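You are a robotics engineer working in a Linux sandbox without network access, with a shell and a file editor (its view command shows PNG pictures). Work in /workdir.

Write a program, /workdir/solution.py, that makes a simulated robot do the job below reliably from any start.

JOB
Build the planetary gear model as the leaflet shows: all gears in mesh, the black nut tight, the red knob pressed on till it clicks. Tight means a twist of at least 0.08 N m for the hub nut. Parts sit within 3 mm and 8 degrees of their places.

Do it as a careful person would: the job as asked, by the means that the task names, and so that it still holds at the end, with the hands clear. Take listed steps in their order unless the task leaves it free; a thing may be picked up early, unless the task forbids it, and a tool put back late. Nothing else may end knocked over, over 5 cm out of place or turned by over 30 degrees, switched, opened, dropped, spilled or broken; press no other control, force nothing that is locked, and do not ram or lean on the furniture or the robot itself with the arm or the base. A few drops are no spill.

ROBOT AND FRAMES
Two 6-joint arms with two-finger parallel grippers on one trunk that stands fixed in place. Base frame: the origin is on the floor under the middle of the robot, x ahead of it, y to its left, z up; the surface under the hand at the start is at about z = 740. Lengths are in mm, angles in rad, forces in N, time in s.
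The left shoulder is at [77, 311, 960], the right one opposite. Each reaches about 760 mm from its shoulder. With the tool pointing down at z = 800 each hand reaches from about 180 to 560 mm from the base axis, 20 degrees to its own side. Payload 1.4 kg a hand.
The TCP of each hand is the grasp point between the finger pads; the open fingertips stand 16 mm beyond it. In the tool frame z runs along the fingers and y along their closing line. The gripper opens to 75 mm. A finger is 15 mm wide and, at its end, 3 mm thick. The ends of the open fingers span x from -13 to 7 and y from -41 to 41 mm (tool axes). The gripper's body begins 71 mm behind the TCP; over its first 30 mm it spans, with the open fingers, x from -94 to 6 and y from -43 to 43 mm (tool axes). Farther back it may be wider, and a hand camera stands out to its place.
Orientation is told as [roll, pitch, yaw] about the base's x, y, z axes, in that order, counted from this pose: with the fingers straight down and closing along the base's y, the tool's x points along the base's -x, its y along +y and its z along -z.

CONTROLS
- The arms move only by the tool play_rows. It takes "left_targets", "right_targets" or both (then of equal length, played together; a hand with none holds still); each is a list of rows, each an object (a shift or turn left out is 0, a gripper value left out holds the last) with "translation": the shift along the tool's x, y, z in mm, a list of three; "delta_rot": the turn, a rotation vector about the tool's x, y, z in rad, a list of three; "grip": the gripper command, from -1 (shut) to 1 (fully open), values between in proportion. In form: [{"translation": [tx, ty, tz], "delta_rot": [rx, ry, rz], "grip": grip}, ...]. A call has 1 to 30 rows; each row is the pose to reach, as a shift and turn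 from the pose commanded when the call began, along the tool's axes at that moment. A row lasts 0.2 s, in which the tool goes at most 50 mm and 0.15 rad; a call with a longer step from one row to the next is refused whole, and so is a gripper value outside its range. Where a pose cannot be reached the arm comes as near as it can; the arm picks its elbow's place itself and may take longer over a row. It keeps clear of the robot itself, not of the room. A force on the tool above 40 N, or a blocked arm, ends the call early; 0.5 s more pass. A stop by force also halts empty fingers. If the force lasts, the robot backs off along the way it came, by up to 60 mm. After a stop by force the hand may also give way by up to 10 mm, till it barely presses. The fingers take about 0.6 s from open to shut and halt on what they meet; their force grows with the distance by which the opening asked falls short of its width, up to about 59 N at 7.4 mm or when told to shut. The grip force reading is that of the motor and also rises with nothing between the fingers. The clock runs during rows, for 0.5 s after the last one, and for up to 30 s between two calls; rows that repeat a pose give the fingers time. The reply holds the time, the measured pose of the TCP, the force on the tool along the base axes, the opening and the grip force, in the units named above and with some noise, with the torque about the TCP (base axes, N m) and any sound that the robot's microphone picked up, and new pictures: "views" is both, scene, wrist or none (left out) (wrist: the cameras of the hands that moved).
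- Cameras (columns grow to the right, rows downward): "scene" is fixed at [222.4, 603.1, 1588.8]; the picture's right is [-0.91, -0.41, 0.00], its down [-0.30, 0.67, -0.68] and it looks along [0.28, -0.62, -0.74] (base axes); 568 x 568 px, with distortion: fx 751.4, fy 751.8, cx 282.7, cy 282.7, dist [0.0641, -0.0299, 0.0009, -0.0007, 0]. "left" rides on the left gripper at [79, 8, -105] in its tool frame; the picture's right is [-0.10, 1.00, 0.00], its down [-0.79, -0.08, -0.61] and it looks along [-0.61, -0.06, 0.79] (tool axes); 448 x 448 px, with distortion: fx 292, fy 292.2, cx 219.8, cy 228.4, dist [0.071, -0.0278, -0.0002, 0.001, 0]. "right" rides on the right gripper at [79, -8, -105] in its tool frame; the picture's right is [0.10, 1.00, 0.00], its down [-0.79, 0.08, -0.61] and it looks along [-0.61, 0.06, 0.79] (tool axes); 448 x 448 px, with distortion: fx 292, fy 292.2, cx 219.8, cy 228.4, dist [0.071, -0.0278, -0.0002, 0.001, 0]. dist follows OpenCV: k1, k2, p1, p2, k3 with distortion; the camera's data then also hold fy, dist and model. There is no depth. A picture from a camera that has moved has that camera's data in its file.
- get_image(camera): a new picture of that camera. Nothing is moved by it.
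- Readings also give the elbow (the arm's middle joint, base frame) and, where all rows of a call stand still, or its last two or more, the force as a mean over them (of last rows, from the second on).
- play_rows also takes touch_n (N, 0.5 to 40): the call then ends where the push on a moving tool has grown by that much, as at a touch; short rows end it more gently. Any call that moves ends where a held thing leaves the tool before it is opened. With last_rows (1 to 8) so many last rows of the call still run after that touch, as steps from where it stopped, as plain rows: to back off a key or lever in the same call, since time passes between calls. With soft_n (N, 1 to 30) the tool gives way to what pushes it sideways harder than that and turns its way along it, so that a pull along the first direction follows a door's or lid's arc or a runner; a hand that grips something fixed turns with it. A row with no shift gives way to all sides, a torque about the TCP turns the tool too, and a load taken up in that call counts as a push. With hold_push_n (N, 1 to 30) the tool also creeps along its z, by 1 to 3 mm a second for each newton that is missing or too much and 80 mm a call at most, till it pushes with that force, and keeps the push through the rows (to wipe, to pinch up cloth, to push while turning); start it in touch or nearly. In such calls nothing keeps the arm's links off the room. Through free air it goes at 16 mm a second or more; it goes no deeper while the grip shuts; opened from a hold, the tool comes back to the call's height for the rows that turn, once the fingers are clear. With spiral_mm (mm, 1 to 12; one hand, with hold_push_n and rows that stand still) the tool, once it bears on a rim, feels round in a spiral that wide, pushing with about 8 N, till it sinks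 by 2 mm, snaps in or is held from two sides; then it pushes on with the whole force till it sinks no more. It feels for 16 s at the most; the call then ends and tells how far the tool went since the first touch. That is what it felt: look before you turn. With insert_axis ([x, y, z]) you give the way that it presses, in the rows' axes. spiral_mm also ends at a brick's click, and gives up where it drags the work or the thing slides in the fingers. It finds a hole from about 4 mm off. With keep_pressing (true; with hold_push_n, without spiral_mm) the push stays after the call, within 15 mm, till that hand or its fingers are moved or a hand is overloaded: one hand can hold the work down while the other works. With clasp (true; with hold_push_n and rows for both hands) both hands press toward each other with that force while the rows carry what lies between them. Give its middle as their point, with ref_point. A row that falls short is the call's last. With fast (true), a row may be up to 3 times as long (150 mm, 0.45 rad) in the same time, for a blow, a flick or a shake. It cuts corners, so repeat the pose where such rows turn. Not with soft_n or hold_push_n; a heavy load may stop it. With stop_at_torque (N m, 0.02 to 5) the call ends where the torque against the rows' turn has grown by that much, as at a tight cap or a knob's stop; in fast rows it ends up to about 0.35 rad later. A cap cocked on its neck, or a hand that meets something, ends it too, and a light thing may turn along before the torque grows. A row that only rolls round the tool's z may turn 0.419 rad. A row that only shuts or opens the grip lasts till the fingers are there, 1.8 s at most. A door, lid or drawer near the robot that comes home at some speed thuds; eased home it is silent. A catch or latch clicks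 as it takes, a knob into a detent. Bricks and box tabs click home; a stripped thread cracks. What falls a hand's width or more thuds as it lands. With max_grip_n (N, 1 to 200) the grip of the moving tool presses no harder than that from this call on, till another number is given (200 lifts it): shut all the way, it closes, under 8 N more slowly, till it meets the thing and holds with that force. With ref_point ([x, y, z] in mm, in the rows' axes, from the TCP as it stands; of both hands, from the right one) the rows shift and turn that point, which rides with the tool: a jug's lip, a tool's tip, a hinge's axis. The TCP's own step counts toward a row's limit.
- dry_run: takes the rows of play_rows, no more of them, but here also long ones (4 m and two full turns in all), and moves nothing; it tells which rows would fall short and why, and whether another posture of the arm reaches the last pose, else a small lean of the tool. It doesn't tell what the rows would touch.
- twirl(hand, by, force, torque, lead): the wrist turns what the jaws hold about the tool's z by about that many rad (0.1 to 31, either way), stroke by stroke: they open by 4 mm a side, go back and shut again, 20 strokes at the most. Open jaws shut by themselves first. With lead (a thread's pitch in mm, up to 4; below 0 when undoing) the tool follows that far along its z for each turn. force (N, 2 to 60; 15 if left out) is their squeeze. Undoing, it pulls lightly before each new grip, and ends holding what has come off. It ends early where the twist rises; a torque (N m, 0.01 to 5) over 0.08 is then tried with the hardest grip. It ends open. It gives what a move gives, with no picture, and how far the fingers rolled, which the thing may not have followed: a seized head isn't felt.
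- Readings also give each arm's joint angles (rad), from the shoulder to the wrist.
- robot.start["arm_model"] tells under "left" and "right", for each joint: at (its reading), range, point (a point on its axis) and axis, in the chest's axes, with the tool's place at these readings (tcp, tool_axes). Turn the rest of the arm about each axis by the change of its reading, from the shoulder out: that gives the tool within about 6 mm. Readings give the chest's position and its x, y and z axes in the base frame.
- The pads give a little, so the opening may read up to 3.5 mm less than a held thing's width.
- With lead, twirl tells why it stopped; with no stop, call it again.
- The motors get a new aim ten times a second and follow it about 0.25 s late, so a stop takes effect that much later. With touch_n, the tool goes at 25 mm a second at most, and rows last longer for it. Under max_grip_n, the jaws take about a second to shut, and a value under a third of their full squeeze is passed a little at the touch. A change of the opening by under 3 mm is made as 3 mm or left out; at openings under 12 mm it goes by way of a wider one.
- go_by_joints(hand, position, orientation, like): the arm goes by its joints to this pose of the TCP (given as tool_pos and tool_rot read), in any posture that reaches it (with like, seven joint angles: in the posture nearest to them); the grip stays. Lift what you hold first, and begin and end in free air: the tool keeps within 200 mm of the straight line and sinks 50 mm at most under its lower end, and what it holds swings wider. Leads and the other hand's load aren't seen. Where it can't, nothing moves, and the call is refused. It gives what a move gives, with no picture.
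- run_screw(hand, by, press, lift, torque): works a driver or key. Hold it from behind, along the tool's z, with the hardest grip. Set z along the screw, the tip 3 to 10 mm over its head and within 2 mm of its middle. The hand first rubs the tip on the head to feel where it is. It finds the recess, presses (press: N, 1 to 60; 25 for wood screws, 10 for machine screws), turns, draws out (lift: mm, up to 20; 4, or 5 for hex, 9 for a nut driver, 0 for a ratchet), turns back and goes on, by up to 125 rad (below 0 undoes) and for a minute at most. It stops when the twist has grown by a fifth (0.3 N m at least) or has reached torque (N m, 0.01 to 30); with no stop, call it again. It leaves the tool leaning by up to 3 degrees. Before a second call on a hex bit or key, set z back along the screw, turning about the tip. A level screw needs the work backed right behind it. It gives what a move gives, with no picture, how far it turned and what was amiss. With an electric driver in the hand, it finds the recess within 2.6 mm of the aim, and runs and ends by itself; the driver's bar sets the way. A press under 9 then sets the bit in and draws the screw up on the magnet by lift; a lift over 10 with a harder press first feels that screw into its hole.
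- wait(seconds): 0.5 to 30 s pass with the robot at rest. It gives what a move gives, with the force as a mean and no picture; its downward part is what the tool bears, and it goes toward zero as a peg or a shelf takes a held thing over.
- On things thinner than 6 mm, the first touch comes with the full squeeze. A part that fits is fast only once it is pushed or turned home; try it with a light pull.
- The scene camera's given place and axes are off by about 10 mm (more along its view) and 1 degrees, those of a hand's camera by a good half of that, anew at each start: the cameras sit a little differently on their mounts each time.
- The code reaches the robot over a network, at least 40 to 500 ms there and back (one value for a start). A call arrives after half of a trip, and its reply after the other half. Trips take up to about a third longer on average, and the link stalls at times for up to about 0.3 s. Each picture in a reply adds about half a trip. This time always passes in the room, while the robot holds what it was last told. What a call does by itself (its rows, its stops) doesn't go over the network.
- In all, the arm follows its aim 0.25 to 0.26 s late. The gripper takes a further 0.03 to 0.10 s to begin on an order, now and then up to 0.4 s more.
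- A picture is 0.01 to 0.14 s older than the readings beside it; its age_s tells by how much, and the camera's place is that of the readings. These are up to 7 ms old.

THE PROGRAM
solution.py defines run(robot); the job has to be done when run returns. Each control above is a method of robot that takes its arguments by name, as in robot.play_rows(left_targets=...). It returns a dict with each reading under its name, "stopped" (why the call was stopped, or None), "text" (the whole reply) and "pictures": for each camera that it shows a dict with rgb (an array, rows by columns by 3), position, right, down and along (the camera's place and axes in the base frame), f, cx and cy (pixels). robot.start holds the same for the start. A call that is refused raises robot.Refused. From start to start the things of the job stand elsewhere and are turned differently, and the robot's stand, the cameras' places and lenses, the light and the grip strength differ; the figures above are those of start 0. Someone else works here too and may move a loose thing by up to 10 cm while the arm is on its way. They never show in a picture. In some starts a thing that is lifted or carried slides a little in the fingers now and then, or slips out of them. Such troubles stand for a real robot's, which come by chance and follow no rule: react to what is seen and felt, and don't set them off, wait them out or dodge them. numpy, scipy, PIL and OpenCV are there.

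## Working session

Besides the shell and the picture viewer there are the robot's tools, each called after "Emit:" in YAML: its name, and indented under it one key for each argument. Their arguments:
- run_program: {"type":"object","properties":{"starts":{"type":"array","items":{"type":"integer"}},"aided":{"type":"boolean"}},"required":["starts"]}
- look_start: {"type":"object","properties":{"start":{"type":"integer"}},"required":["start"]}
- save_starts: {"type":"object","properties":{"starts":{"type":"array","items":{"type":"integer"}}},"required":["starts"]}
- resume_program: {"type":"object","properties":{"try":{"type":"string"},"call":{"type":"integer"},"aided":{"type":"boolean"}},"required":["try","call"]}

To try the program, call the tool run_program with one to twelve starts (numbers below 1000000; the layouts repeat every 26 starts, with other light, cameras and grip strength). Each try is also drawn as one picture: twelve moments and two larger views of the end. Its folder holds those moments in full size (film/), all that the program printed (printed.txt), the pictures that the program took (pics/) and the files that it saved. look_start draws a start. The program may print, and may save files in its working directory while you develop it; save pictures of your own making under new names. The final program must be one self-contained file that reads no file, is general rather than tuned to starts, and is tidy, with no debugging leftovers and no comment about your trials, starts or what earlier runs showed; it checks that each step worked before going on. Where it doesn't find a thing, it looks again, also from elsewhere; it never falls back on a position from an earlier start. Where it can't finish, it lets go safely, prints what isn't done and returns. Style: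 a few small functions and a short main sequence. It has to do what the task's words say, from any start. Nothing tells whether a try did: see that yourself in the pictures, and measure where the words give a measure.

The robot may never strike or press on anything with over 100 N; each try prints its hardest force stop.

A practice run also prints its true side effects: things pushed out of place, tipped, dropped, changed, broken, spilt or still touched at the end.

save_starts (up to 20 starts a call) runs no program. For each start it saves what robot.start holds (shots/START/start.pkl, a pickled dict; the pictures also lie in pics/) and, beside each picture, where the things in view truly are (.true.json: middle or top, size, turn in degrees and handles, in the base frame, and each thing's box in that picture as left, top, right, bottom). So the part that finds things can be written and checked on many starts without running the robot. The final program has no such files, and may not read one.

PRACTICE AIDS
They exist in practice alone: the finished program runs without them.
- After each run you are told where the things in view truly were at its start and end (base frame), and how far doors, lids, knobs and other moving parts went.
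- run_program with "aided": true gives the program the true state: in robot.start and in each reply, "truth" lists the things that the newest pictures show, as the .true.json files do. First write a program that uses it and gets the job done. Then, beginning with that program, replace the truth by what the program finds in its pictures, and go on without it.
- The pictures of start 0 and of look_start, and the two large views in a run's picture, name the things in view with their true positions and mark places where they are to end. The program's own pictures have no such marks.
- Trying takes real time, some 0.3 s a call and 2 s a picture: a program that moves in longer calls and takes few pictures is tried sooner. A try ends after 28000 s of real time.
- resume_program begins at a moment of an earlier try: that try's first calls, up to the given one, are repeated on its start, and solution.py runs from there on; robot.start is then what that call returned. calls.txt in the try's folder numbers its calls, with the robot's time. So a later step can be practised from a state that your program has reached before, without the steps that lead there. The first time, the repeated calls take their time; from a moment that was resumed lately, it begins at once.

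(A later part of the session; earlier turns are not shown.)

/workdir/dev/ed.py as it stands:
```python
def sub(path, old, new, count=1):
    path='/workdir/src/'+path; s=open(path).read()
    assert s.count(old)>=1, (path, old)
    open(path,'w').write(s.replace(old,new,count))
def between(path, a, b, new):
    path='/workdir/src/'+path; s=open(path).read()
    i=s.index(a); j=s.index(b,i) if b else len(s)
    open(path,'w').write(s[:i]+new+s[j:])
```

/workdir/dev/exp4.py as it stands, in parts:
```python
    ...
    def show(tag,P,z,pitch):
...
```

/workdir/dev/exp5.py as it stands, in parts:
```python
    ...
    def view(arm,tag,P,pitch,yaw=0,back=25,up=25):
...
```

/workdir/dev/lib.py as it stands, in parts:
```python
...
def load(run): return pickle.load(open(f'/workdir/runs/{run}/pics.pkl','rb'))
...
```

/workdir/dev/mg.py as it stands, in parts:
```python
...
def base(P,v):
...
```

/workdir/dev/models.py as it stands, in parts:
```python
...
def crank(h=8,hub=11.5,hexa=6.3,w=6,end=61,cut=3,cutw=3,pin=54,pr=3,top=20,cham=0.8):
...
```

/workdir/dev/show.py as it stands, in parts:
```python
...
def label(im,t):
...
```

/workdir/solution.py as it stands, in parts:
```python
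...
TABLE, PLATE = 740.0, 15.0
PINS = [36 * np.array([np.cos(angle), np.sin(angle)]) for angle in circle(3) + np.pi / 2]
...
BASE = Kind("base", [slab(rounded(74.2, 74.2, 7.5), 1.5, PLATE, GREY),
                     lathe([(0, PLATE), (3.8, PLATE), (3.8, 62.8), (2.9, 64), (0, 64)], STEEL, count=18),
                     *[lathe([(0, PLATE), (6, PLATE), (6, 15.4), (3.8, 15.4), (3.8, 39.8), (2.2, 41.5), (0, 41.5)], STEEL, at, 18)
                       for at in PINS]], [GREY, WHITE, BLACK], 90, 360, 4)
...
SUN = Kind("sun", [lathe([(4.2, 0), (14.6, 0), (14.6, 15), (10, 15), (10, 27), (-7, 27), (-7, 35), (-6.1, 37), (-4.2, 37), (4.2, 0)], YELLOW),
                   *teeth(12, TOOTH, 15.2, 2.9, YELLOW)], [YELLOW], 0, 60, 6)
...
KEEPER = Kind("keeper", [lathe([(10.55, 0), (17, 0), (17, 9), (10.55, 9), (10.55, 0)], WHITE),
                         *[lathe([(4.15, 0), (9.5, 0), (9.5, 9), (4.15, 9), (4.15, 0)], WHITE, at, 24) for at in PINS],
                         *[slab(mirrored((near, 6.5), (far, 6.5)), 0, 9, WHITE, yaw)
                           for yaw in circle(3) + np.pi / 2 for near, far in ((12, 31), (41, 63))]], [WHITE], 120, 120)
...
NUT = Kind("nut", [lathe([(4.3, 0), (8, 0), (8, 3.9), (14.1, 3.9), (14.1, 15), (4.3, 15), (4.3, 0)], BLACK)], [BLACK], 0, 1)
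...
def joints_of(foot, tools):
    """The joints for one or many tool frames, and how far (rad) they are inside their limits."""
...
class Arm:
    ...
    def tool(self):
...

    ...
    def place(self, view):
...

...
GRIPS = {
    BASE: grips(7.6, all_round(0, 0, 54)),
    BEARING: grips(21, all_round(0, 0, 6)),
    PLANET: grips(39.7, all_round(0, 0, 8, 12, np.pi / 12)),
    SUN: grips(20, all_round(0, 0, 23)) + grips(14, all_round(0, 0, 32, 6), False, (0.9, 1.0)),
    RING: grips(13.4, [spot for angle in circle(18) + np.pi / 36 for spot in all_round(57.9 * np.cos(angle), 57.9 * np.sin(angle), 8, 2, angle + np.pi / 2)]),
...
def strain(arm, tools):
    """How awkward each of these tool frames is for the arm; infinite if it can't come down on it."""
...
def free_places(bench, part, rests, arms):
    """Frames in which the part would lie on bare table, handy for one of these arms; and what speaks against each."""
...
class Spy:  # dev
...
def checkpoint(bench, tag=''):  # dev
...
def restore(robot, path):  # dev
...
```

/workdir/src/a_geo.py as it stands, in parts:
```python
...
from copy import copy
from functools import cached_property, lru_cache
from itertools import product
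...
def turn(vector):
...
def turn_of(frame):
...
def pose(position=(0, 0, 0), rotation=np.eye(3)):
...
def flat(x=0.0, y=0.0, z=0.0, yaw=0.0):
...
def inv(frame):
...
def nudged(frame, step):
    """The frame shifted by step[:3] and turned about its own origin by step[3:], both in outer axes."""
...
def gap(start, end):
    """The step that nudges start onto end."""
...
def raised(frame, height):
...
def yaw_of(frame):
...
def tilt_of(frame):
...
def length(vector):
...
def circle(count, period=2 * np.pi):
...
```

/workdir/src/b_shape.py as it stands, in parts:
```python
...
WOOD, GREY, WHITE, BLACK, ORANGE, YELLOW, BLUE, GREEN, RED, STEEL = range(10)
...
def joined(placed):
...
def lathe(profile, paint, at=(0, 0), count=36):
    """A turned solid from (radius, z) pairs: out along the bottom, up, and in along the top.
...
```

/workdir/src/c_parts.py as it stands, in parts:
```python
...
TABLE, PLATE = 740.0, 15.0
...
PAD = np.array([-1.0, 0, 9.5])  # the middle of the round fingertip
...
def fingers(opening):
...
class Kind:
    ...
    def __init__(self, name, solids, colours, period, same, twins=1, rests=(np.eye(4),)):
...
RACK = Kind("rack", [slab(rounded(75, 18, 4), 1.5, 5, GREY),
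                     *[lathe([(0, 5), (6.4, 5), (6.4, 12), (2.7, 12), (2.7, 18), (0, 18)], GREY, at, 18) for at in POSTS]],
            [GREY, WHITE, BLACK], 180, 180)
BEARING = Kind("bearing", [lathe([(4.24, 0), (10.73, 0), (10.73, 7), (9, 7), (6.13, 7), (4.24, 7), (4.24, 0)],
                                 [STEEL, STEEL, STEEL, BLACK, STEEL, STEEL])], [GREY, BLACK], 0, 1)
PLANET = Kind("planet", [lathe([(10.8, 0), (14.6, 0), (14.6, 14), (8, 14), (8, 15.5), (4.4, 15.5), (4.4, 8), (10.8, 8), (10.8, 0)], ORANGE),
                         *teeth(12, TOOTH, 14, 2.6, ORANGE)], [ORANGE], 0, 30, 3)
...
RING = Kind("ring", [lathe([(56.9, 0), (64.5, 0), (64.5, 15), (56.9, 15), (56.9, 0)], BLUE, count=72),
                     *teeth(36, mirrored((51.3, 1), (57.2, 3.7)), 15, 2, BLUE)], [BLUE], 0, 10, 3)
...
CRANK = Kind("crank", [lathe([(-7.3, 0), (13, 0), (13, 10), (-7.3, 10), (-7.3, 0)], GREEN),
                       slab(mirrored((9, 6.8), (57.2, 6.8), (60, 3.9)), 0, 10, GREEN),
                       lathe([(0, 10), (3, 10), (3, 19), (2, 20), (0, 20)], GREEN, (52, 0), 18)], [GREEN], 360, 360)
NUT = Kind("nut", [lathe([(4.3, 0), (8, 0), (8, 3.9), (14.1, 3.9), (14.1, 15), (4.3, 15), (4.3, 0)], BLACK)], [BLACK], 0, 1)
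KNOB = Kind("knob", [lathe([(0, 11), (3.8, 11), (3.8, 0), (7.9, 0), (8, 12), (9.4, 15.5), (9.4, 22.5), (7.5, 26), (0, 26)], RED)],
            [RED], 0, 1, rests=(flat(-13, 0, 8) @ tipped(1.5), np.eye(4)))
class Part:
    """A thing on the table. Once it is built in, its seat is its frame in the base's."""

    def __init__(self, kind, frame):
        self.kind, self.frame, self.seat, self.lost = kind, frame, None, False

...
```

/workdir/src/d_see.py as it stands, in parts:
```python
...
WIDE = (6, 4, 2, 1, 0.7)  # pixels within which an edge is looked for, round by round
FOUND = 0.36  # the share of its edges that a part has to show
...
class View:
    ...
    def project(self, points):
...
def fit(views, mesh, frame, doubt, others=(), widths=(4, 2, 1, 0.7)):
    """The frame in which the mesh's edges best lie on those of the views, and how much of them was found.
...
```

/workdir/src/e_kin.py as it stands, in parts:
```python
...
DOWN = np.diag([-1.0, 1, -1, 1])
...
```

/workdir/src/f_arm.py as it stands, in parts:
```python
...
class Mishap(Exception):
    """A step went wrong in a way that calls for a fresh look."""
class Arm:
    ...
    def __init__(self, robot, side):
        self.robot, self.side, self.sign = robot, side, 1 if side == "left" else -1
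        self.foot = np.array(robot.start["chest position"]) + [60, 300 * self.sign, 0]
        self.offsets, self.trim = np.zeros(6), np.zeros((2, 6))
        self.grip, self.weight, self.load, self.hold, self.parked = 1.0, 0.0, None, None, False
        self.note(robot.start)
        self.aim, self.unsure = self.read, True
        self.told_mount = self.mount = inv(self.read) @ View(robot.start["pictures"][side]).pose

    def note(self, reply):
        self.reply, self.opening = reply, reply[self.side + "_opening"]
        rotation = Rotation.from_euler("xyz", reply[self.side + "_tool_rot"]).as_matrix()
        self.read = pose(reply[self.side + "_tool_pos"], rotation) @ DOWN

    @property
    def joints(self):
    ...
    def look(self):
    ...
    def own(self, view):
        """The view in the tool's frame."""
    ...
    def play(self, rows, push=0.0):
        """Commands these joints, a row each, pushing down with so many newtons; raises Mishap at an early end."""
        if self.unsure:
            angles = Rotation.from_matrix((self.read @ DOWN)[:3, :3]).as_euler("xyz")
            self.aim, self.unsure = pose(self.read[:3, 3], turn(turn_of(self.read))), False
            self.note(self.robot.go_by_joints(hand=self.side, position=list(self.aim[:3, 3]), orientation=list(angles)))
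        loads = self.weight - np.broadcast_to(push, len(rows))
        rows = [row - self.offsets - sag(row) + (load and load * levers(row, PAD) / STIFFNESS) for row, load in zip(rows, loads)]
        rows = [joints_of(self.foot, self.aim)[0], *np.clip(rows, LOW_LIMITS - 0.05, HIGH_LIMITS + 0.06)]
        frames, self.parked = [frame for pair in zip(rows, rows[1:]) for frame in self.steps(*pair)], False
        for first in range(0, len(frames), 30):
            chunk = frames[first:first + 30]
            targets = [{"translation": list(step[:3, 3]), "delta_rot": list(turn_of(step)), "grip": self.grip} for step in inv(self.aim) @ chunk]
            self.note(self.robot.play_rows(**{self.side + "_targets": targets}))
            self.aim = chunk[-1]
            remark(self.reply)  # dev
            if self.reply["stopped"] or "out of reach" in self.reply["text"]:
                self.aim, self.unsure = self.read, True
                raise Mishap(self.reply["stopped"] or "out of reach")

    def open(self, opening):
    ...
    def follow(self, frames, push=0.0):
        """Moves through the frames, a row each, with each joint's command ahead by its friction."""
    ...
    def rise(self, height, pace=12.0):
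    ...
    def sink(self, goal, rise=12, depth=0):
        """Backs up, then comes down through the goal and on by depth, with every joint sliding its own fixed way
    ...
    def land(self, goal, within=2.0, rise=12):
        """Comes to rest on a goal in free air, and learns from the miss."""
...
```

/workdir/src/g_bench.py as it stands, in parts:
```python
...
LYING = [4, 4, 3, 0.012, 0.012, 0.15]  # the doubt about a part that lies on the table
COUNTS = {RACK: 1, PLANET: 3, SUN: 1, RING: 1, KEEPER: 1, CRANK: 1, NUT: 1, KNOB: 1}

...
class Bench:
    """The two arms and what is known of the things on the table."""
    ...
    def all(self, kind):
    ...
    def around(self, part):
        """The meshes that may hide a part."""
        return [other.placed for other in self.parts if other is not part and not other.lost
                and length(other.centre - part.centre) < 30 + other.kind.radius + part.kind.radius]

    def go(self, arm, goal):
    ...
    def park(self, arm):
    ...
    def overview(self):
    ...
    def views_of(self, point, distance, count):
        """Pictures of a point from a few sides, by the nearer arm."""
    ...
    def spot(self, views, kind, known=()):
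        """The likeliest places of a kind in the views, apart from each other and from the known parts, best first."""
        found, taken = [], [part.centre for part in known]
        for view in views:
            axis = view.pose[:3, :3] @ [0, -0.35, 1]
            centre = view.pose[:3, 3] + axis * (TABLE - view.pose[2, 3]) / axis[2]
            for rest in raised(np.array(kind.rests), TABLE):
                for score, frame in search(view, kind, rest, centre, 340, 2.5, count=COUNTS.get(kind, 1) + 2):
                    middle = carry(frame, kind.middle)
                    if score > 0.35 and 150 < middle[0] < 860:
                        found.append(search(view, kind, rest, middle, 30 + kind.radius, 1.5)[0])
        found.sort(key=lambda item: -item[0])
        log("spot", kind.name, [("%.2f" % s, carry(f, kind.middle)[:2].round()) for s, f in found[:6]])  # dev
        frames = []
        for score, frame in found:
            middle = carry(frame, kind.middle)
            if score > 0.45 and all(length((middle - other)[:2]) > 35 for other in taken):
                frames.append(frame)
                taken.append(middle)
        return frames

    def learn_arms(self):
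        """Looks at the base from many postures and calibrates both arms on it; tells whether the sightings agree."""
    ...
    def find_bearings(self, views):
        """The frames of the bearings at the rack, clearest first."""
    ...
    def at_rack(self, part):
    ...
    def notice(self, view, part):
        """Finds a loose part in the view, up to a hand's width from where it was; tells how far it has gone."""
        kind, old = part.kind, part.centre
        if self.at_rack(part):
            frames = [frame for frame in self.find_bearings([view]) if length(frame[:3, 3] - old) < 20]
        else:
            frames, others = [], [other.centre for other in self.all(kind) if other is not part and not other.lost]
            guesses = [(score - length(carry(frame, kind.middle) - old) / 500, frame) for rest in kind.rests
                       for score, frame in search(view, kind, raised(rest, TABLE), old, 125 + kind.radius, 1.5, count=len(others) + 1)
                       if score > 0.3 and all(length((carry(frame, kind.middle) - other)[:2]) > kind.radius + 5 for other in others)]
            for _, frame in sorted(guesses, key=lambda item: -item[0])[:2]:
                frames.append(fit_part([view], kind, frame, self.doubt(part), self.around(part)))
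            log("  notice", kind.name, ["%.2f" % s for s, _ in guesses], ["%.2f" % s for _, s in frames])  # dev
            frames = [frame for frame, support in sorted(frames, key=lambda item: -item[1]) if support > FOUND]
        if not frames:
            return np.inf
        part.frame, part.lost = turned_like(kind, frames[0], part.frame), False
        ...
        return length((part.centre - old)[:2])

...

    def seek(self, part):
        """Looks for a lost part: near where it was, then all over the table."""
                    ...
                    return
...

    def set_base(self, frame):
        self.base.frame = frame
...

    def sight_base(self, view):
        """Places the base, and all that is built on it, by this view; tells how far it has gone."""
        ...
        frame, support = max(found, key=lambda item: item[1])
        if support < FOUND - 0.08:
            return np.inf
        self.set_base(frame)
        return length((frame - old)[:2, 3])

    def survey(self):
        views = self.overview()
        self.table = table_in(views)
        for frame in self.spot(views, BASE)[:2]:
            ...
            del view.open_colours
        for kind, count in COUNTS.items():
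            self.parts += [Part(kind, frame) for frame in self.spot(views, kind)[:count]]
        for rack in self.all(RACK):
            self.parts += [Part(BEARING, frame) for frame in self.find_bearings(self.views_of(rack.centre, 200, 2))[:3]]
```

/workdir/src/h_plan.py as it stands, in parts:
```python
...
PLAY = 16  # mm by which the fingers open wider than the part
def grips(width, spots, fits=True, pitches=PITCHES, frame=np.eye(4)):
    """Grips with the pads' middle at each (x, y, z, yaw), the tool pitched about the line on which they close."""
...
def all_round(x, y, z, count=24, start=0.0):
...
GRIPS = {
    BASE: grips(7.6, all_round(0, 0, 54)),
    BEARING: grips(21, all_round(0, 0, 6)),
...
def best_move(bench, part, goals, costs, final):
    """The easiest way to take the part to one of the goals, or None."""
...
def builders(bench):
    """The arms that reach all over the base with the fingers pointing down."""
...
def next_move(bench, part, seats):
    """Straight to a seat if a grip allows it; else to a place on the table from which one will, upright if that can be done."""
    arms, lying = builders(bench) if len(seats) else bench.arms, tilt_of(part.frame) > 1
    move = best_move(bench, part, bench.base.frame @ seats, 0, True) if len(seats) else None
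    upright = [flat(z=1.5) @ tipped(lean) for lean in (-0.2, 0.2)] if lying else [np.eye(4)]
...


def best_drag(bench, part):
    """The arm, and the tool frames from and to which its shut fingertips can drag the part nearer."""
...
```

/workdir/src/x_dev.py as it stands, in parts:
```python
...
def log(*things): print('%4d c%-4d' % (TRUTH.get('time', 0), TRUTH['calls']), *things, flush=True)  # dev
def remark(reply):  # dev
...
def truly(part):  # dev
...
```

```bash
cd /workdir/dev && python - <<'E'
from ed import *
sub('c_parts.py','lathe([(4.3, 0), (8, 0), (8, 3.9), (14.1, 3.9), (14.1, 15), (4.3, 15), (4.3, 0)], BLACK)','lathe([(4.35, 0), (8, 0), (8, 3.9), (14.25, 3.9), (14.25, 15), (4.35, 15), (4.35, 0)], BLACK)')
sub('c_parts.py','''    def __init__(self, kind, frame):
        self.kind, self.frame, self.seat, self.lost = kind, frame, None, False''','''    def __init__(self, kind, frame, lost=False):
        self.kind, self.frame, self.seat, self.lost = kind, frame, None, lost''')
sub('h_plan.py','BASE: grips(7.6, all_round(0, 0, 54)),','BASE: grips(7.6, all_round(0, 0, 57)),')
sub('h_plan.py','arms, lying = builders(bench) if len(seats) else bench.arms, tilt_of(part.frame) > 1\n    move = best_move(bench, part, bench.base.frame @ seats, 0, True) if len(seats) else None',
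 'arms, lying = len(seats) and builders(bench) or bench.arms, tilt_of(part.frame) > 1\n    move = best_move(bench, part, seats, 0, True) if len(seats) else None')

# arm
sub('f_arm.py','''        self.grip, self.weight, self.load, self.hold, self.parked = 1.0, 0.0, None, None, False
''','''        self.grip, self.weight, self.load, self.hold, self.parked, self.clicks = 1.0, 0.0, None, None, False, 0
''')
sub('f_arm.py','''        self.read = pose(reply[self.side + "_tool_pos"], rotation) @ DOWN
''','''        self.read = pose(reply[self.side + "_tool_pos"], rotation) @ DOWN
        self.clicks += "click" in reply["text"]
''')
sub('f_arm.py','''            self.aim, self.unsure = pose(self.read[:3, 3], turn(turn_of(self.read))), False
            self.note(self.robot.go_by_joints(hand=self.side, position=list(self.aim[:3, 3]), orientation=list(angles)))
''','''            self.aim = pose(self.read[:3, 3], turn(turn_of(self.read)))
            with suppress(self.robot.Refused):
                self.note(self.robot.go_by_joints(hand=self.side, position=list(self.aim[:3, 3]), orientation=list(angles)))
                self.unsure = False
            log("   resync", self.unsure, gap(self.aim, self.read)); remark(self.reply)  # dev
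''')

# bench
sub('g_bench.py','''        return [other.placed for other in self.parts if other is not part and not other.lost
                and length(other.centre - part.centre) < 30 + other.kind.radius + part.kind.radius]
''','''        loads = [arm.load for arm in self.arms]
        return [other.placed for other in self.parts if other not in (part, *loads) and not other.lost
                and length(other.centre - part.centre) < 30 + other.kind.radius + part.kind.radius]
''')
between('g_bench.py','    def seek(self, part):','    def set_base','''    def locate(self, view, part):
        return self.sight_base(view) if part is self.base else self.notice(view, part)

    def guesses(self, part):
        """Frames in which a lost part may lie: near where it was, at the rack, or anywhere on the table."""
        known = [other for other in self.parts if not other.lost and (other.kind is part.kind or other.kind.radius < 25)]
        if part.kind is BEARING and self.at_rack(part):
            yield from self.racked(known)
        yield from self.spot(self.views_of(part.centre * [1, 1, 0] + [0, 0, TABLE], 270, 2), part.kind, known)[:3]
        if part.kind is BEARING:
            yield from self.racked(known)
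        yield from self.spot(self.overview(), part.kind, known)[:3]

    def racked(self, known=()):
        """The frames of the bearings at the rack that aren't among the known parts."""
        return [frame for rack in self.all(RACK) if not rack.lost for frame in self.find_bearings(self.views_of(rack.centre, 200, 2))
                if all(length(frame[:3, 3] - other.centre) > 15 for other in known)]

    def seek(self, part):
        for part.frame in self.guesses(part):
            if any(self.locate(view, part) < np.inf for view in self.views_of(part.centre, 170 + part.kind.radius, 1)):
                return
        raise Mishap(f"the {part.kind.name} is nowhere to be seen")

''')
sub('g_bench.py','''        if support < FOUND - 0.08:
            return np.inf
        self.set_base(frame)
        return length((frame - old)[:2, 3])
''','''        self.base.lost = support < FOUND - 0.08
        if self.base.lost:
            return np.inf
        self.set_base(frame)
        return length((frame - old)[:2, 3])

    def settle(self, view, part, heights=(0,), turns=1):
        """Finds a built-in part over its seat, from these heights and so many turns, and notes how it is turned.
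        Tells how far it stands over the seat; infinite if it doesn't show."""
        kind, seat = part.kind, self.base.frame @ part.seat
        tilt = 0.04 if kind is CRANK else 0.02
        doubt = [0.4 + (kind is RING), 0.4 + (kind is RING), 3 if len(heights) > 1 else 0.7, tilt, tilt, 0.15]
        others = self.around(part) + ([(view.arm.load.kind.mesh, view.tool @ view.arm.hold)] if view.arm.load else [])
        tries = [fit([view], kind.mesh, seat @ flat(z=height, yaw=yaw), doubt, others, WIDE[1:3]) for height in heights for yaw in circle(turns, kind.same)]
        frame, support = fit([view], kind.mesh, max(tries, key=lambda found: found[1])[0], doubt, others, WIDE[2:])
        log("  settle", view.number, kind.name, gap(seat, frame) * [1, 1, 1, 57, 57, 57], "%.2f" % support, truly(Part(kind, frame)))  # dev
        if support < FOUND - 0.12:
            return np.inf
        part.frame, part.seat = frame, part.seat @ flat(yaw=yaw_of(inv(seat) @ frame))
        return gap(seat, frame)[2]
''')
between('g_bench.py','        for kind, count in COUNTS.items():','\n\n\n' if False else None,'''        for kind, count in COUNTS.items():
            frames = self.racked() if kind is BEARING else self.spot(views, kind)
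            self.parts += [Part(kind, frame) for frame in frames[:count]]
            self.parts += [Part(kind, flat(480, 0, TABLE), lost=True) for _ in range(count - len(frames))]
            for rack in self.all(RACK):
                if rack.lost:
                    self.seek(rack)


''')
sub('g_bench.py','COUNTS = {RACK: 1, PLANET: 3,','COUNTS = {RACK: 1, PLANET: 3,')
sub('g_bench.py','NUT: 1, KNOB: 1}','NUT: 1, KNOB: 1, BEARING: 3}')
sub('g_bench.py','for rack in self.all(RACK) if not rack.lost for frame','for rack in self.all(RACK) for frame')
E
cat > /workdir/src/i_work.py <<'E'
# ---------------------------------------------------------------- picking up and setting down

BASE_WEIGHT = 7.0


def review(bench, view, part):
    """Finds the part and its loose neighbours in the view; tells how far the part has gone."""
    for other in bench.parts:
        if other is not part and other.seat is None and length(other.centre - part.centre) < 70 + other.kind.radius + part.kind.radius:
            if other.kind not in (RACK, BEARING) and not other.lost and (np.abs(view.project(other.centre) - view.centre) < 190).all():
                bench.locate(view, other)
                other.lost = False
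    gone = bench.locate(view, part)
    if gone == np.inf:
        part.lost = True
        raise Mishap(f"the {part.kind.name} isn't where it was")
    return gone


def draw_near(bench, part):
    """Drags a part that no grip reaches toward the robot, with the shut fingers pressed on its top."""
    for height in 70, 30:
        arm, start, end = best_drag(bench, part)
        arm.open(0)
        bench.go(arm, raised(start, height))
        review(bench, arm.look(), part)
    arm, start, end = best_drag(bench, part)
    arm.open(0)
    bench.go(arm, raised(start, 18))
    arm.sink(start, 15)
    log("   drag from", gap(start, arm.tool))  # dev
    arm.follow([start] * 3 + [nudged(start, gap(start, end) * share) for share in np.linspace(0, 1, 16)], 2.5)
    log("   drag to", gap(end, arm.tool))  # dev
    part.frame = pose((arm.tool - start)[:3, 3] * [1, 1, 0]) @ part.frame
    arm.rise(40)


def grasp(arm, part, grip, rise=18):
    """Comes down round the part from rise mm above, and shuts the fingers on it."""
    goal = part.frame @ grip.frame
    for _ in range(3):
        arm.sink(goal, rise)
        miss = gap(arm.tool, goal)
        log("   sink", miss[:3], np.degrees(miss[3:]))  # dev
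        if length(miss[:2]) < 2.2 and abs(miss[2]) < 3:
            break
    arm.open(0)
    log("   shut", arm.opening, grip.width)  # dev
    if abs(arm.opening + 1 - grip.width) > 3.5:
        part.lost = part.seat is None
        arm.open(grip.width + PLAY)
        raise Mishap(f"the fingers missed the {part.kind.name}")
    arm.load, arm.hold = part, inv(arm.tool) @ part.frame
    arm.hold[1, 3] -= (arm.hold @ grip.frame)[1, 3]


def take(bench, part, seats):
    """Picks the part up with a grip that suits its next move, and gives that move; or only drags it nearer."""
    for height in 65, 28:
        move = next_move(bench, part, seats)
        if not move:
            return draw_near(bench, part)
        arm, grip = move[:2]
        arm.open(grip.width + PLAY)
        bench.go(arm, raised(part.frame @ grip.frame, height))
        old = part.frame
        review(bench, arm.look(), part)
    if length(gap(old @ grip.frame, part.frame @ grip.frame) * [1, 1, 1, 30, 30, 30]) > 14:
        raise Mishap(f"the {part.kind.name} has moved")
    arm.land(raised(part.frame @ grip.frame, 20), within=3)
    grasp(arm, part, grip)
    arm.weight = BASE_WEIGHT * (part is bench.base)
    arm.rise(25, pace=6)
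    return move


def check_hold(arm, view):
    """Measures how the load sits in the fingers."""
    if arm.opening < 3:
        raise Mishap(f"the {arm.load.kind.name} has slipped out")
    mesh, doubt = joined([(arm.load.kind.mesh, inv(pose(PAD)) @ arm.hold)]), np.array([2, 0.6, 1.2, 0.012, 0.03, 0.05])
    frame, support = fit([arm.own(view)], mesh, pose(PAD), doubt, widths=WIDE)
    log("  hold", view.number, gap(pose(PAD), frame) * [1, 1, 1, 57, 57, 57], "%.2f" % support)  # dev
    if support < FOUND:
        frame, wider = fit([arm.own(view)], mesh, pose(PAD), doubt * [2, 1, 3, 1, 4, 1], widths=(12, 8) + WIDE) if True else 0
        log("  hold wide", gap(pose(PAD), frame) * [1, 1, 1, 57, 57, 57], "%.2f" % wider)  # dev
E
echo
```

```text
(no output)
```

```bash
cd /workdir/dev && python - <<'E'
from ed import *
sub('i_work.py','''        old = part.frame
        review(bench, arm.look(), part)
    if length(gap(old @ grip.frame, part.frame @ grip.frame) * [1, 1, 1, 30, 30, 30]) > 14:
        raise Mishap(f"the {part.kind.name} has moved")
''','''        gone = review(bench, arm.look(), part)
    if gone > 12:
        raise Mishap(f"the {part.kind.name} has moved")
''')
between('i_work.py','def check_hold',None,'''def check_hold(arm, view):
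    """Measures how the load sits in the fingers."""
    if arm.opening < 3:
        raise Mishap(f"the {arm.load.kind.name} has slipped out")
    mesh, tries = joined([(arm.load.kind.mesh, inv(pose(PAD)) @ arm.hold)]), []
    for doubt, widths in ([2, 0.6, 1.2, 0.012, 0.03, 0.05], WIDE), ([5, 0.6, 4, 0.012, 0.12, 0.05], (12, 8) + WIDE):
        tries.append(fit([arm.own(view)], mesh, pose(PAD), doubt, widths=widths))
        log("  hold", view.number, gap(pose(PAD), tries[-1][0]) * [1, 1, 1, 57, 57, 57], "%.2f" % tries[-1][1])  # dev
        if tries[0][1] > FOUND:
            break
    frame, support = tries[-1] if tries[-1][1] > tries[0][1] + 0.06 else tries[0]
    if support > 0.2:
        arm.hold = frame @ inv(pose(PAD)) @ arm.hold


def let_go(arm):
    part, arm.load, arm.weight = arm.load, None, 0.0
    if part:
        part.frame = arm.tool @ arm.hold
    arm.open(min(arm.opening + 10, 75))
    arm.rise(35, pace=6)


def put_down(bench, arm, goal):
    """Sets the load on the table."""
    part = arm.load
    bench.go(arm, raised(goal @ inv(arm.hold), 35))
    if part is not bench.base:
        check_hold(arm, arm.look())
    arm.sink(goal @ inv(arm.hold), 20, depth=5)
    if arm.weight:
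        arm.weight = 0.0
        arm.follow([goal @ inv(arm.hold)] * 5, np.linspace(-BASE_WEIGHT, 1, 5))
    log("   put", gap(arm.tool @ arm.hold, goal))  # dev
    let_go(arm)
    part.frame = goal if tilt_of(goal) > 1 else flat(*part.frame[:2, 3], TABLE, yaw_of(part.frame))
    if part is bench.base:
        bench.set_base(part.frame)


def recover(bench):
    """After a mishap: sets down what is still held, notes where anything fell, and lifts the hands clear."""
    for arm in bench.arms:
        part = arm.load
        if part:
            arm.open(0)
        if part and arm.opening < 3:
            frame, arm.load = arm.tool @ arm.hold, None
            part.frame, part.seat, part.lost = flat(*frame[:2, 3], TABLE, yaw_of(frame)), None, True
        elif part and part.seat is None:
            arm.rise(20)
            goals, costs = free_places(bench, part, [part.kind.rests[0] if tilt_of(arm.tool @ arm.hold) > 1 else np.eye(4)], [arm])
            put_down(bench, arm, goals[(costs + strain(arm, goals @ inv(arm.hold))).argmin()])
        if arm.load or arm.tool[2, 3] < TABLE + 110:
            let_go(arm)


''')
E
cat > /workdir/src/j_build.py <<'E'
# ---------------------------------------------------------------- building in

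# A step of the leaflet: the part; what it goes on, and its seat in that thing's frame; the height over the seat at
# which it meets that thing; the hardest push (N) that it may get; and the twist (rad) that helps it in.
Step = namedtuple("Step", "kind host seat entry push twist")
STEPS = [*[Step(BEARING, BASE, flat(*pin, PLATE + 0.4), 26, 30, 0.05) for pin in PINS],
         *[Step(PLANET, BASE, flat(*pin, PLATE + 1.3), 18, 30, 0.1) for pin in PINS],
         Step(SUN, BASE, flat(z=PLATE + 0.5), 48, 12, 0.25),
         Step(RING, BASE, flat(z=PLATE + 0.5), 15, 5, 0.1),
         Step(KEEPER, BASE, flat(z=PLATE + 16.7), 13, 20, 0.03),
         Step(CRANK, SUN, flat(z=27.1), 11, 20, 0.15),
         Step(NUT, BASE, flat(z=PLATE + 44), 5, 6, 0),
         Step(KNOB, CRANK, flat(52, 0, 10), 10, 30, 0)]
NUT_HOME = PLATE + 37  # the height of the tight nut; its step's seat is where the thread begins


def line_up(bench, arm, step):
    """The tool's frame that brings the load to its seat, from a fresh picture of both."""
    view, host = arm.look(), bench.all(step.host)[0]
    check_hold(arm, view)
    bench.sight_base(view)
    if host is not bench.base:
        bench.settle(view, host)
    return host.frame @ step.seat @ inv(arm.hold)


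def put_on(bench, arm, step):
    """Lines the load up over its seat, and lowers it onto what it goes on."""
    goal = bench.all(step.host)[0].frame @ step.seat @ inv(arm.hold)
    for _ in range(4):
        bench.go(arm, raised(goal, step.entry + 32))
        goal = line_up(bench, arm, step)
        if length(gap(arm.tool, goal)[:2]) < 12 and not bench.base.lost:
            arm.land(raised(goal, step.entry + 9), within=2.5)
            goal = line_up(bench, arm, step)
            if length(gap(arm.tool, goal)[:2]) < 6 and not bench.base.lost:
                return arm.sink(raised(goal, step.entry), depth=min(step.entry, 12))
    raise Mishap("the base isn't where it was")


def stir(arm, goal, radius, twist, push):
    """Pushes the load toward its goal while circling and turning it to and fro, then eases off."""
    axis, phases = pose((goal @ arm.hold)[:3, 3]), np.linspace(0, 4 * np.pi, 26)
    swell, height = np.sin(phases / 4), max(gap(goal, arm.tool)[2], 0)
    frames = [axis @ flat(radius * size * np.cos(phase), radius * size * np.sin(phase), max(height - 2 * phase, 0), twist * np.sin(phase / 2))
              @ inv(axis) @ goal for phase, size in zip(phases, swell)]
    arm.follow(frames, push * np.minimum(2 * swell, 1))


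def press_home(bench, arm, step):
    """Works the load down, harder each time, till it goes no farther; tells how far it then stands over its seat."""
    height = np.inf
    for share in 0.1, 0.25, 0.45, 0.7, 1, 1, None:
        goal = line_up(bench, arm, step)
        last, miss = height, gap(goal @ arm.hold, arm.tool @ arm.hold)
        height = miss[2]
        log("   press", share, miss * [1, 1, 1, 57, 57, 57], truly(Part(step.kind, arm.tool @ arm.hold)))  # dev
        if length(miss[:2]) > 9:
            return np.inf
        if not share or height < 3 and (arm.clicks if step.kind is KNOB else last - height < 0.8):
            return height
        with suppress(Mishap):
            stir(arm, goal, 4 if height > step.entry - 3 else 1.5, step.twist, share * step.push)


def centre_ring(bench, arm, step):
    """Moves the seated ring to the middle of the play that its teeth leave it."""
    for _ in range(3):
        goal = line_up(bench, arm, step)
        log("   centre", gap(goal @ arm.hold, arm.tool @ arm.hold) * [1, 1, 1, 57, 57, 57], truly(Part(step.kind, arm.tool @ arm.hold)))  # dev
        if length(gap(goal @ arm.hold, arm.tool @ arm.hold)[:2]) < 1.3:
            return
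        arm.sink(goal, 5)


def insert(bench, arm, step):
    """Puts the load on and presses it home; lifts it off for a new try unless it has begun to sit tight."""
    for _ in range(3):
        put_on(bench, arm, step)
        height = press_home(bench, arm, step)
        if height < 3 or step.kind in (BEARING, KNOB) and height < step.entry - 4:
            return
        arm.rise(step.entry + 15 - min(height, step.entry), pace=6)
    raise Mishap(f"the {step.kind.name} doesn't go on")


def check_seated(bench, arm, step, part, grip):
    """Lets go and looks at the part; while it stands proud of its seat, grips and presses it again."""
    for _ in range(3):
        let_go(arm)
        view = arm.look()
        bench.sight_base(view)
        height = bench.settle(view, part, (0, 6, 12), part.kind.twins)
        if height < 3 and (arm.clicks or step.kind is not KNOB):
            return
        if height == np.inf:
            break
        arm.open(grip.width + PLAY)
        grasp(arm, part, grip._replace(frame=flat(yaw=yaw_of(inv(part.frame) @ arm.tool @ inv(grip.frame))) @ grip.frame))
        press_home(bench, arm, step)
    let_go(arm)
    part.seat, part.lost = None, True
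    raise Mishap(f"the {step.kind.name} isn't seated")


def seats_for(bench, step):
    """All frames in which the step's part is in its place; a host that turns is first looked at anew."""
    host = bench.all(step.host)[0]
    if host is not bench.base:
        for view in bench.views_of(host.centre, 190, 1):
            bench.sight_base(view)
            bench.settle(view, host, turns=18 if host.kind is CRANK else 6)
    return host.frame @ step.seat @ np.array([flat(yaw=yaw) for yaw in circle({KEEPER: 3, CRANK: 6}.get(step.kind, 24))])


def build_in(bench, step):
    """Takes a part of the step's kind and builds it in; or only brings it, or the base, to a better place.
    Tells whether the part is in."""
    if bench.base.lost:
        bench.seek(bench.base)
    handy = builders(bench) or step.kind is KNOB
    loose = [part for part in bench.all(step.kind) if part.seat is None] if handy else [bench.base]
    part = min(loose, key=lambda part: length(part.centre - bench.base.centre) + 1000 * part.lost)
    if part.lost:
        bench.seek(part)
    seats, host = seats_for(bench, step) if handy else [], bench.all(step.host)[0]
    planned = inv(host.frame)
    move = take(bench, part, seats)
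    if not move or not move.final:
        if move:
            put_down(bench, move.arm, move.goal)
        if not handy:
            bench.learn_arms()
        return False
    arm, step = move.arm, step._replace(seat=planned @ move.goal)
    arm.clicks = 0
    insert(bench, arm, step)
    part.seat = (np.eye(4) if host is bench.base else host.seat) @ step.seat
    if step.kind is RING:
        centre_ring(bench, arm, step)
    if step.kind is NUT:
        turn_nut(bench, arm, [])
    check_seated(bench, arm, step, part, move.grip)
    return True


# ---------------------------------------------------------------- tightening the nut

def stroke(arm, frame, grip):
    """Tool frames along the longest clockwise turn that the arm can give a part in this frame."""
    tools = frame @ np.array([flat(yaw=yaw) for yaw in circle(56)]) @ grip
    rolls = joints_of(arm.foot, tools)[0][:, 5]
    order = (-rolls).argsort()
    runs = ndimage.label(((strain(arm, tools) < np.inf) & (np.abs(rolls) < 1.88))[order])[0]
    return tools[order][runs == np.bincount(runs, minlength=2)[1:].argmax() + 1]


def ahead_of(arm, tools):
    """The frames of a path from the one nearest to the tool on."""
    return tools[np.argmin([length(gap(arm.tool, tool)[3:]) for tool in tools]):]


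def turn_nut(bench, arm, twists):
    """Turns the held nut on to the stroke's end, the more slowly the nearer it is to home. Tells whether the twist
    rose well over those felt before, which hold the wrist's own friction."""
    frame = bench.base.frame @ arm.load.seat
    tools, rows = ahead_of(arm, stroke(arm, frame, inv(arm.hold))), 2 if arm.load.seat[2, 3] < NUT_HOME + 2 else 6
    for first in range(0, len(tools), rows):
        arm.follow(tools[first:first + rows], 2)
        twists.append(arm.reply[arm.side + "_torque"][2])
        if twists[-1] > np.percentile(twists, 40) + 0.24:
            log("   tight", np.round(twists[-12:], 2).tolist(), np.median(twists))  # dev
            return True
    log("   turned", np.round(twists[-6:], 2).tolist(), truly(arm.load))  # dev
    return False


def tighten(bench, twists):
    """Turns the nut down the shaft, stroke by stroke. Tells whether it is tight on the crank."""
    nut, grip = bench.all(NUT)[0], GRIPS[NUT][0]
    arm = max(bench.arms, key=lambda arm: len(stroke(arm, nut.frame, grip.frame)) - 6 * arm.parked)
    arm.open(grip.width + PLAY)
    bench.go(arm, raised(stroke(arm, nut.frame, grip.frame)[0], 25))
    tight = False
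    for _ in range(20):
        view = arm.look()
        if bench.sight_base(view) > 12:
            raise Mishap("the base has moved")
        height = bench.settle(view, nut, (0, -1))
        if height == np.inf:
            raise Mishap("the nut doesn't show on the shaft")
        nut.seat = raised(nut.seat, height)
        if tight:
            break
        nut.frame = stroke(arm, bench.base.frame @ nut.seat, grip.frame)[0] @ inv(grip.frame)
        grasp(arm, nut, grip, 10)
        tight = turn_nut(bench, arm, twists)
        arm.load = None
        arm.open(grip.width + PLAY)
        arm.follow(raised(ahead_of(arm, stroke(arm, nut.frame, grip.frame)[::-1]), 5))
    arm.rise(40)
    return tight and nut.seat[2, 3] < NUT_HOME + 2.5


E
cat > /workdir/src/y_main.py <<'E'
# ---------------------------------------------------------------- the job

def persist(bench, name, action):
    """Repeats an action till it tells of success, putting things straight after each mishap."""
    trouble = "no attempt worked"
    for _ in range(10):
        checkpoint(bench, name)  # dev
        try:
            if action():
                return
        except Exception as mishap:
            trouble = mishap
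            log("MISHAP", repr(mishap), '' if isinstance(mishap, Mishap) else traceback.format_exc())  # dev
            for _ in range(3):
                with suppress(Exception):
                    recover(bench)
                    break
                log("RECOVERY FAILED")  # dev
    raise Mishap(trouble)


def run(robot):
    robot = Spy(robot)  # dev
    bench = Bench(robot)
    jobs = [(f"the {step.kind.name} put on", partial(build_in, bench, step)) for step in STEPS]
    jobs.insert(-1, ("the nut tightened", partial(tighten, bench, [])))
    jobs.insert(0, ("the parts found", bench.survey))
    try:
        while jobs:
            persist(bench, *jobs[0])
            jobs.pop(0)
        print("The model is built.")
    except Mishap as trouble:
        print(f"Stopped: {trouble}. Not done:", ", ".join(name for name, _ in jobs))
    for arm in bench.arms:
        with suppress(Exception):
            bench.park(arm)
    checkpoint(bench, 'end')  # dev
E
cd /workdir/dev && python - <<'E'
from ed import *
sub('a_geo.py','from functools import cached_property, lru_cache','from functools import cached_property, lru_cache, partial')
sub('g_bench.py','''                if rack.lost:
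                    self.seek(rack)
''','''                if rack.lost:
                    self.seek(rack)
        return True
''')
sub('g_bench.py','''    def survey(self):
''','''    def survey(self):
        """Calibrates the arms on the base and finds the other parts; one that doesn't show is marked as lost."""
''')
E
cat > /workdir/src/z_res.py <<'E'
def run(robot):
    bench = restore(Spy(robot), '/workdir/runs/017_start3/c0444.pkl')
    for arm in bench.arms: arm.clicks = 0
    jobs = [(f"the {step.kind.name} put on", partial(build_in, bench, step)) for step in STEPS]
    jobs.insert(-1, ("the nut tightened", partial(tighten, bench, [])))
    for job in jobs[-1:]:
        persist(bench, *job)
    for arm in bench.arms:
        bench.park(arm)
E
sed -i "s#017_start3/c0444#020_start3/c0595#" /workdir/src/z_res.py
cat > build.sh <<'E'
#!/bin/bash
# usage: build.sh [extra last file]  (dev build keeps '# dev' lines)
cd /workdir/src; cat [a-y]_*.py $1 > ../solution.py; python -m py_compile ../solution.py && wc -l ../solution.py
E
./build.sh z_res.py; python -m pyflakes ../solution.py 2>&1 | head; grep -n "def survey" -A28 ../src/g_bench.py
```

```text
1549 ../solution.py
python3.13: No module named pyflakes
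287:    def survey(self):
288-        """Calibrates the arms on the base and finds the other parts; one that doesn't show is marked as lost."""
289-        views = self.overview()
290-        self.table = table_in(views)
291-        for frame in self.spot(views, BASE)[:2]:
292-            self.base = Part(BASE, frame)
293-            self.parts = [self.base]
294-            if self.learn_arms() or self.learn_arms():
295-                break
296-        else:
297-            raise Mishap("the base wasn't found")
298-        for view in views:
299-            view.arm.place(view)
300-            del view.open_colours
301-        for kind, count in COUNTS.items():
302-            frames = self.racked() if kind is BEARING else self.spot(views, kind)
303-            self.parts += [Part(kind, frame) for frame in frames[:count]]
304-            self.parts += [Part(kind, flat(480, 0, TABLE), lost=True) for _ in range(count - len(frames))]
305-            for rack in self.all(RACK):
306-                if rack.lost:
307-                    self.seek(rack)
308-        return True
309-
310-
```

```bash
cd /workdir/dev && python - <<'E'
from ed import *
sub('j_build.py','part.seat = (np.eye(4) if host is bench.base else host.seat) @ step.seat','part.seat = inv(bench.base.frame) @ host.frame @ step.seat')
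sub('i_work.py','''            frame, arm.load = arm.tool @ arm.hold, None
''','''            frame, arm.load, arm.weight = arm.tool @ arm.hold, None, 0.0
''')
sub('g_bench.py','''            for rack in self.all(RACK):
                if rack.lost:
                    self.seek(rack)
''','')
between('g_bench.py','    def guesses(self, part):','    def seek','''    def lookalikes(self, part):
        """The middles of the known parts that might be taken for this one."""
        return [other.centre for other in self.parts if other is not part and not other.lost
                and (other.kind is part.kind or {other.kind, part.kind} == {BEARING, NUT})]

    def guesses(self, part):
        """Frames in which a lost part may lie: where it was, near there, at the rack, or anywhere on the table."""
        known, spot = self.lookalikes(part), part.centre * [1, 1, 0] + [0, 0, TABLE]
        yield part.frame
        yield from self.spot(self.views_of(spot, 270, 2), part.kind, known)[:3]
        if part.kind is BEARING:
            yield from self.racked(known)
        yield from self.spot(self.overview(), part.kind, known)[:3]

    def racked(self, known=()):
        """The frames of the bearings at the rack, apart from those at the known places."""
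        rack = self.all(RACK)[0]
        if rack.lost:
            self.seek(rack)
        return [frame for frame in self.find_bearings(self.views_of(rack.centre, 200, 2)) if all(length(frame[:3, 3] - place) > 15 for place in known)]

''')
sub('g_bench.py','''apart from each other and from the known parts, best first."""
        found, taken = [], [part.centre for part in known]''','''apart from each other and from the known places, best first."""
        found, taken = [], list(known)''')
sub('g_bench.py','frames, others = [], [other.centre for other in self.all(kind) if other is not part and not other.lost]','frames, others = [], self.lookalikes(part)')
E
sed -i "s#020_start3/c0595#017_start3/c0444#; s#jobs\[-1:\]#jobs[-3:]#" /workdir/src/z_res.py; ./build.sh z_res.py
```

```text
1552 ../solution.py
```

Emit:
resume_program:
  try: "017_start3"
  call: 444
  aided: true

```text
start 3: the program crashed; ended at 1596 s after 326 calls; force stops 0; side effects: none; picture: runs/021_start3/film.png
truly, at the start (base frame, mm): gear base middle [327.0, 45.0, 772.0], turned 162.0 degrees; ball bearing middle [466.0, 299.0, 752.0], turned -85.0 degrees; planet gear middle [563.0, 365.0, 748.0], turned -8.0 degrees; ball bearing middle [460.0, 260.0, 755.0], turned -90.0 degrees; planet gear middle [632.0, 412.0, 748.0], turned 4.0 degrees; ball bearing middle [460.0, 208.0, 755.0], turned -90.0 degrees; planet gear middle [621.0, -34.0, 748.0], turned 80.0 degrees; sun gear middle [623.0, 125.0, 758.0], turned -141.0 degrees; ring gear middle [613.0, -176.0, 747.0], turned 17.0 degrees; three-armed keeper middle [551.0, 241.0, 744.0], turned 87.0 degrees; crank arm middle [534.0, 27.0, 750.0], turned 146.0 degrees; hub nut middle [400.0, -107.0, 747.0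], turned 124.0 degrees; crank knob middle [370.0, -220.0, 749.0], turned -80.0 degrees
truly, at the end (base frame, mm): gear base middle [327.0, 45.0, 772.0], turned 162.0 degrees; planet gear middle [362.0, 51.0, 763.0], turned -124.0 degrees; planet gear middle [304.0, 72.0, 763.0], turned -63.0 degrees; planet gear middle [317.0, 11.0, 763.0], turned 157.0 degrees; sun gear middle [327.0, 45.0, 773.0], turned 172.0 degrees; ring gear middle [325.0, 47.0, 762.0], turned 124.0 degrees; three-armed keeper middle [318.0, 54.0, 775.0], turned 42.0 degrees; crank arm middle [336.0, 23.0, 790.0], turned -68.0 degrees; hub nut middle [327.0, 45.0, 799.0], turned 135.0 degrees; crank knob middle [347.0, -4.0, 802.0], turned -180.0 degrees
-0.2 -1.5 -0.3] 0.52
1562 c749    base 49 [-0.2 -0.1  0.6 -0.   0.   0.1] 0.50
1562 c749    settle 49 crank [-0.2 -0.  -0.1  1.1 -1.  -1.4] 0.37 TRUE-me [ 1.3 10.2 -1.4] foot [777.0, 803.0] tilt 4 yaw -72.0
1562 c749     press None [ 0.7  0.5 -3.2  1.9  0.   1.9] TRUE-me [0.9 9.8 0.2] foot [788.0, 815.0] tilt 4 yaw 176.0
1566 c752    base 50 [-1.   0.5  0.   0.   0.  -0.1] 0.47
1566 c752    settle 50 knob [ 0.5 -0.5  7.   0.9  1.6  2.6] 0.15 TRUE-me [ 6.9 12.  -9.1] foot [788.0, 816.0] tilt 3 yaw -180.0
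1570 c754  MISHAP Mishap("the knob isn't seated") 
1570 c754  checkpoint the knob put on
1572 c757    notice knob ['0.43', '0.39'] ['0.74', '0.28']
1572 c757    noticed 51 knob [360.6   3.1 748.9] [ 21.4  18.4 -55.2] TRUE-me [-13.6  -7.1  53.1] foot [788.0, 816.0] tilt 3 yaw -180.0
1582 c761    base 52 [ 0.6 -0.6 -0.1  0.   0.  -0.1] 0.64
1582 c761    settle 52 crank [-0.3  0.4 -0.2 -0.7  1.3  4.5] 0.32 TRUE-me [ 1.8 10.1 -1.7] foot [778.0, 802.0] tilt 3 yaw -68.0
1582 c761  drag knob right cost inf tilt 0.60
1582 c761  MISHAP Mishap('the knob is out of reach') 
1582 c761  checkpoint the knob put on
1586 c764    base 53 [ 0.5  0.5  0.1 -0.  -0.   0. ] 0.65
1586 c764    settle 53 crank [-0.3  0.3 -0.2 -0.5  0.8  0.1] 0.31 TRUE-me [ 1.4  9.5 -1.7] foot [778.0, 802.0] tilt 3 yaw -68.0
1586 c764  drag knob right cost inf tilt 0.60
1586 c764  MISHAP Mishap('the knob is out of reach') 
1586 c764  checkpoint the knob put on
1591 c767    base 54 [ 0.  0. -0. -0. -0.  0.] 0.65
1591 c767    settle 54 crank [-0.3  0.3 -0.2 -0.6  0.6 -0. ] 0.30 TRUE-me [ 1.4  9.5 -1.8] foot [778.0, 802.0] tilt 3 yaw -68.0
1591 c767  drag knob right cost inf tilt 0.60
1591 c767  MISHAP Mishap('the knob is out of reach') 
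1591 c767  checkpoint the knob put on
1595 c770    base 55 [-0.1  0.2  0.1  0.   0.  -0. ] 0.66
1595 c770    settle 55 crank [-0.3  0.4 -0.2 -0.6  0.7 -0. ] 0.31 TRUE-me [ 1.4  9.4 -1.9] foot [778.0, 802.0] tilt 3 yaw -68.0
1595 c770  drag knob right cost inf tilt 0.60
1595 c770  MISHAP Mishap('the knob is out of reach') 
Traceback (most recent call last):
  File "solution.py", line 1550, in run
    persist(bench, *job)
    ~~~~~~~^^^^^^^^^^^^^
  File "solution.py", line 1524, in persist
    raise Mishap(trouble)
<run_path>.Mishap: the knob is out of reach
```

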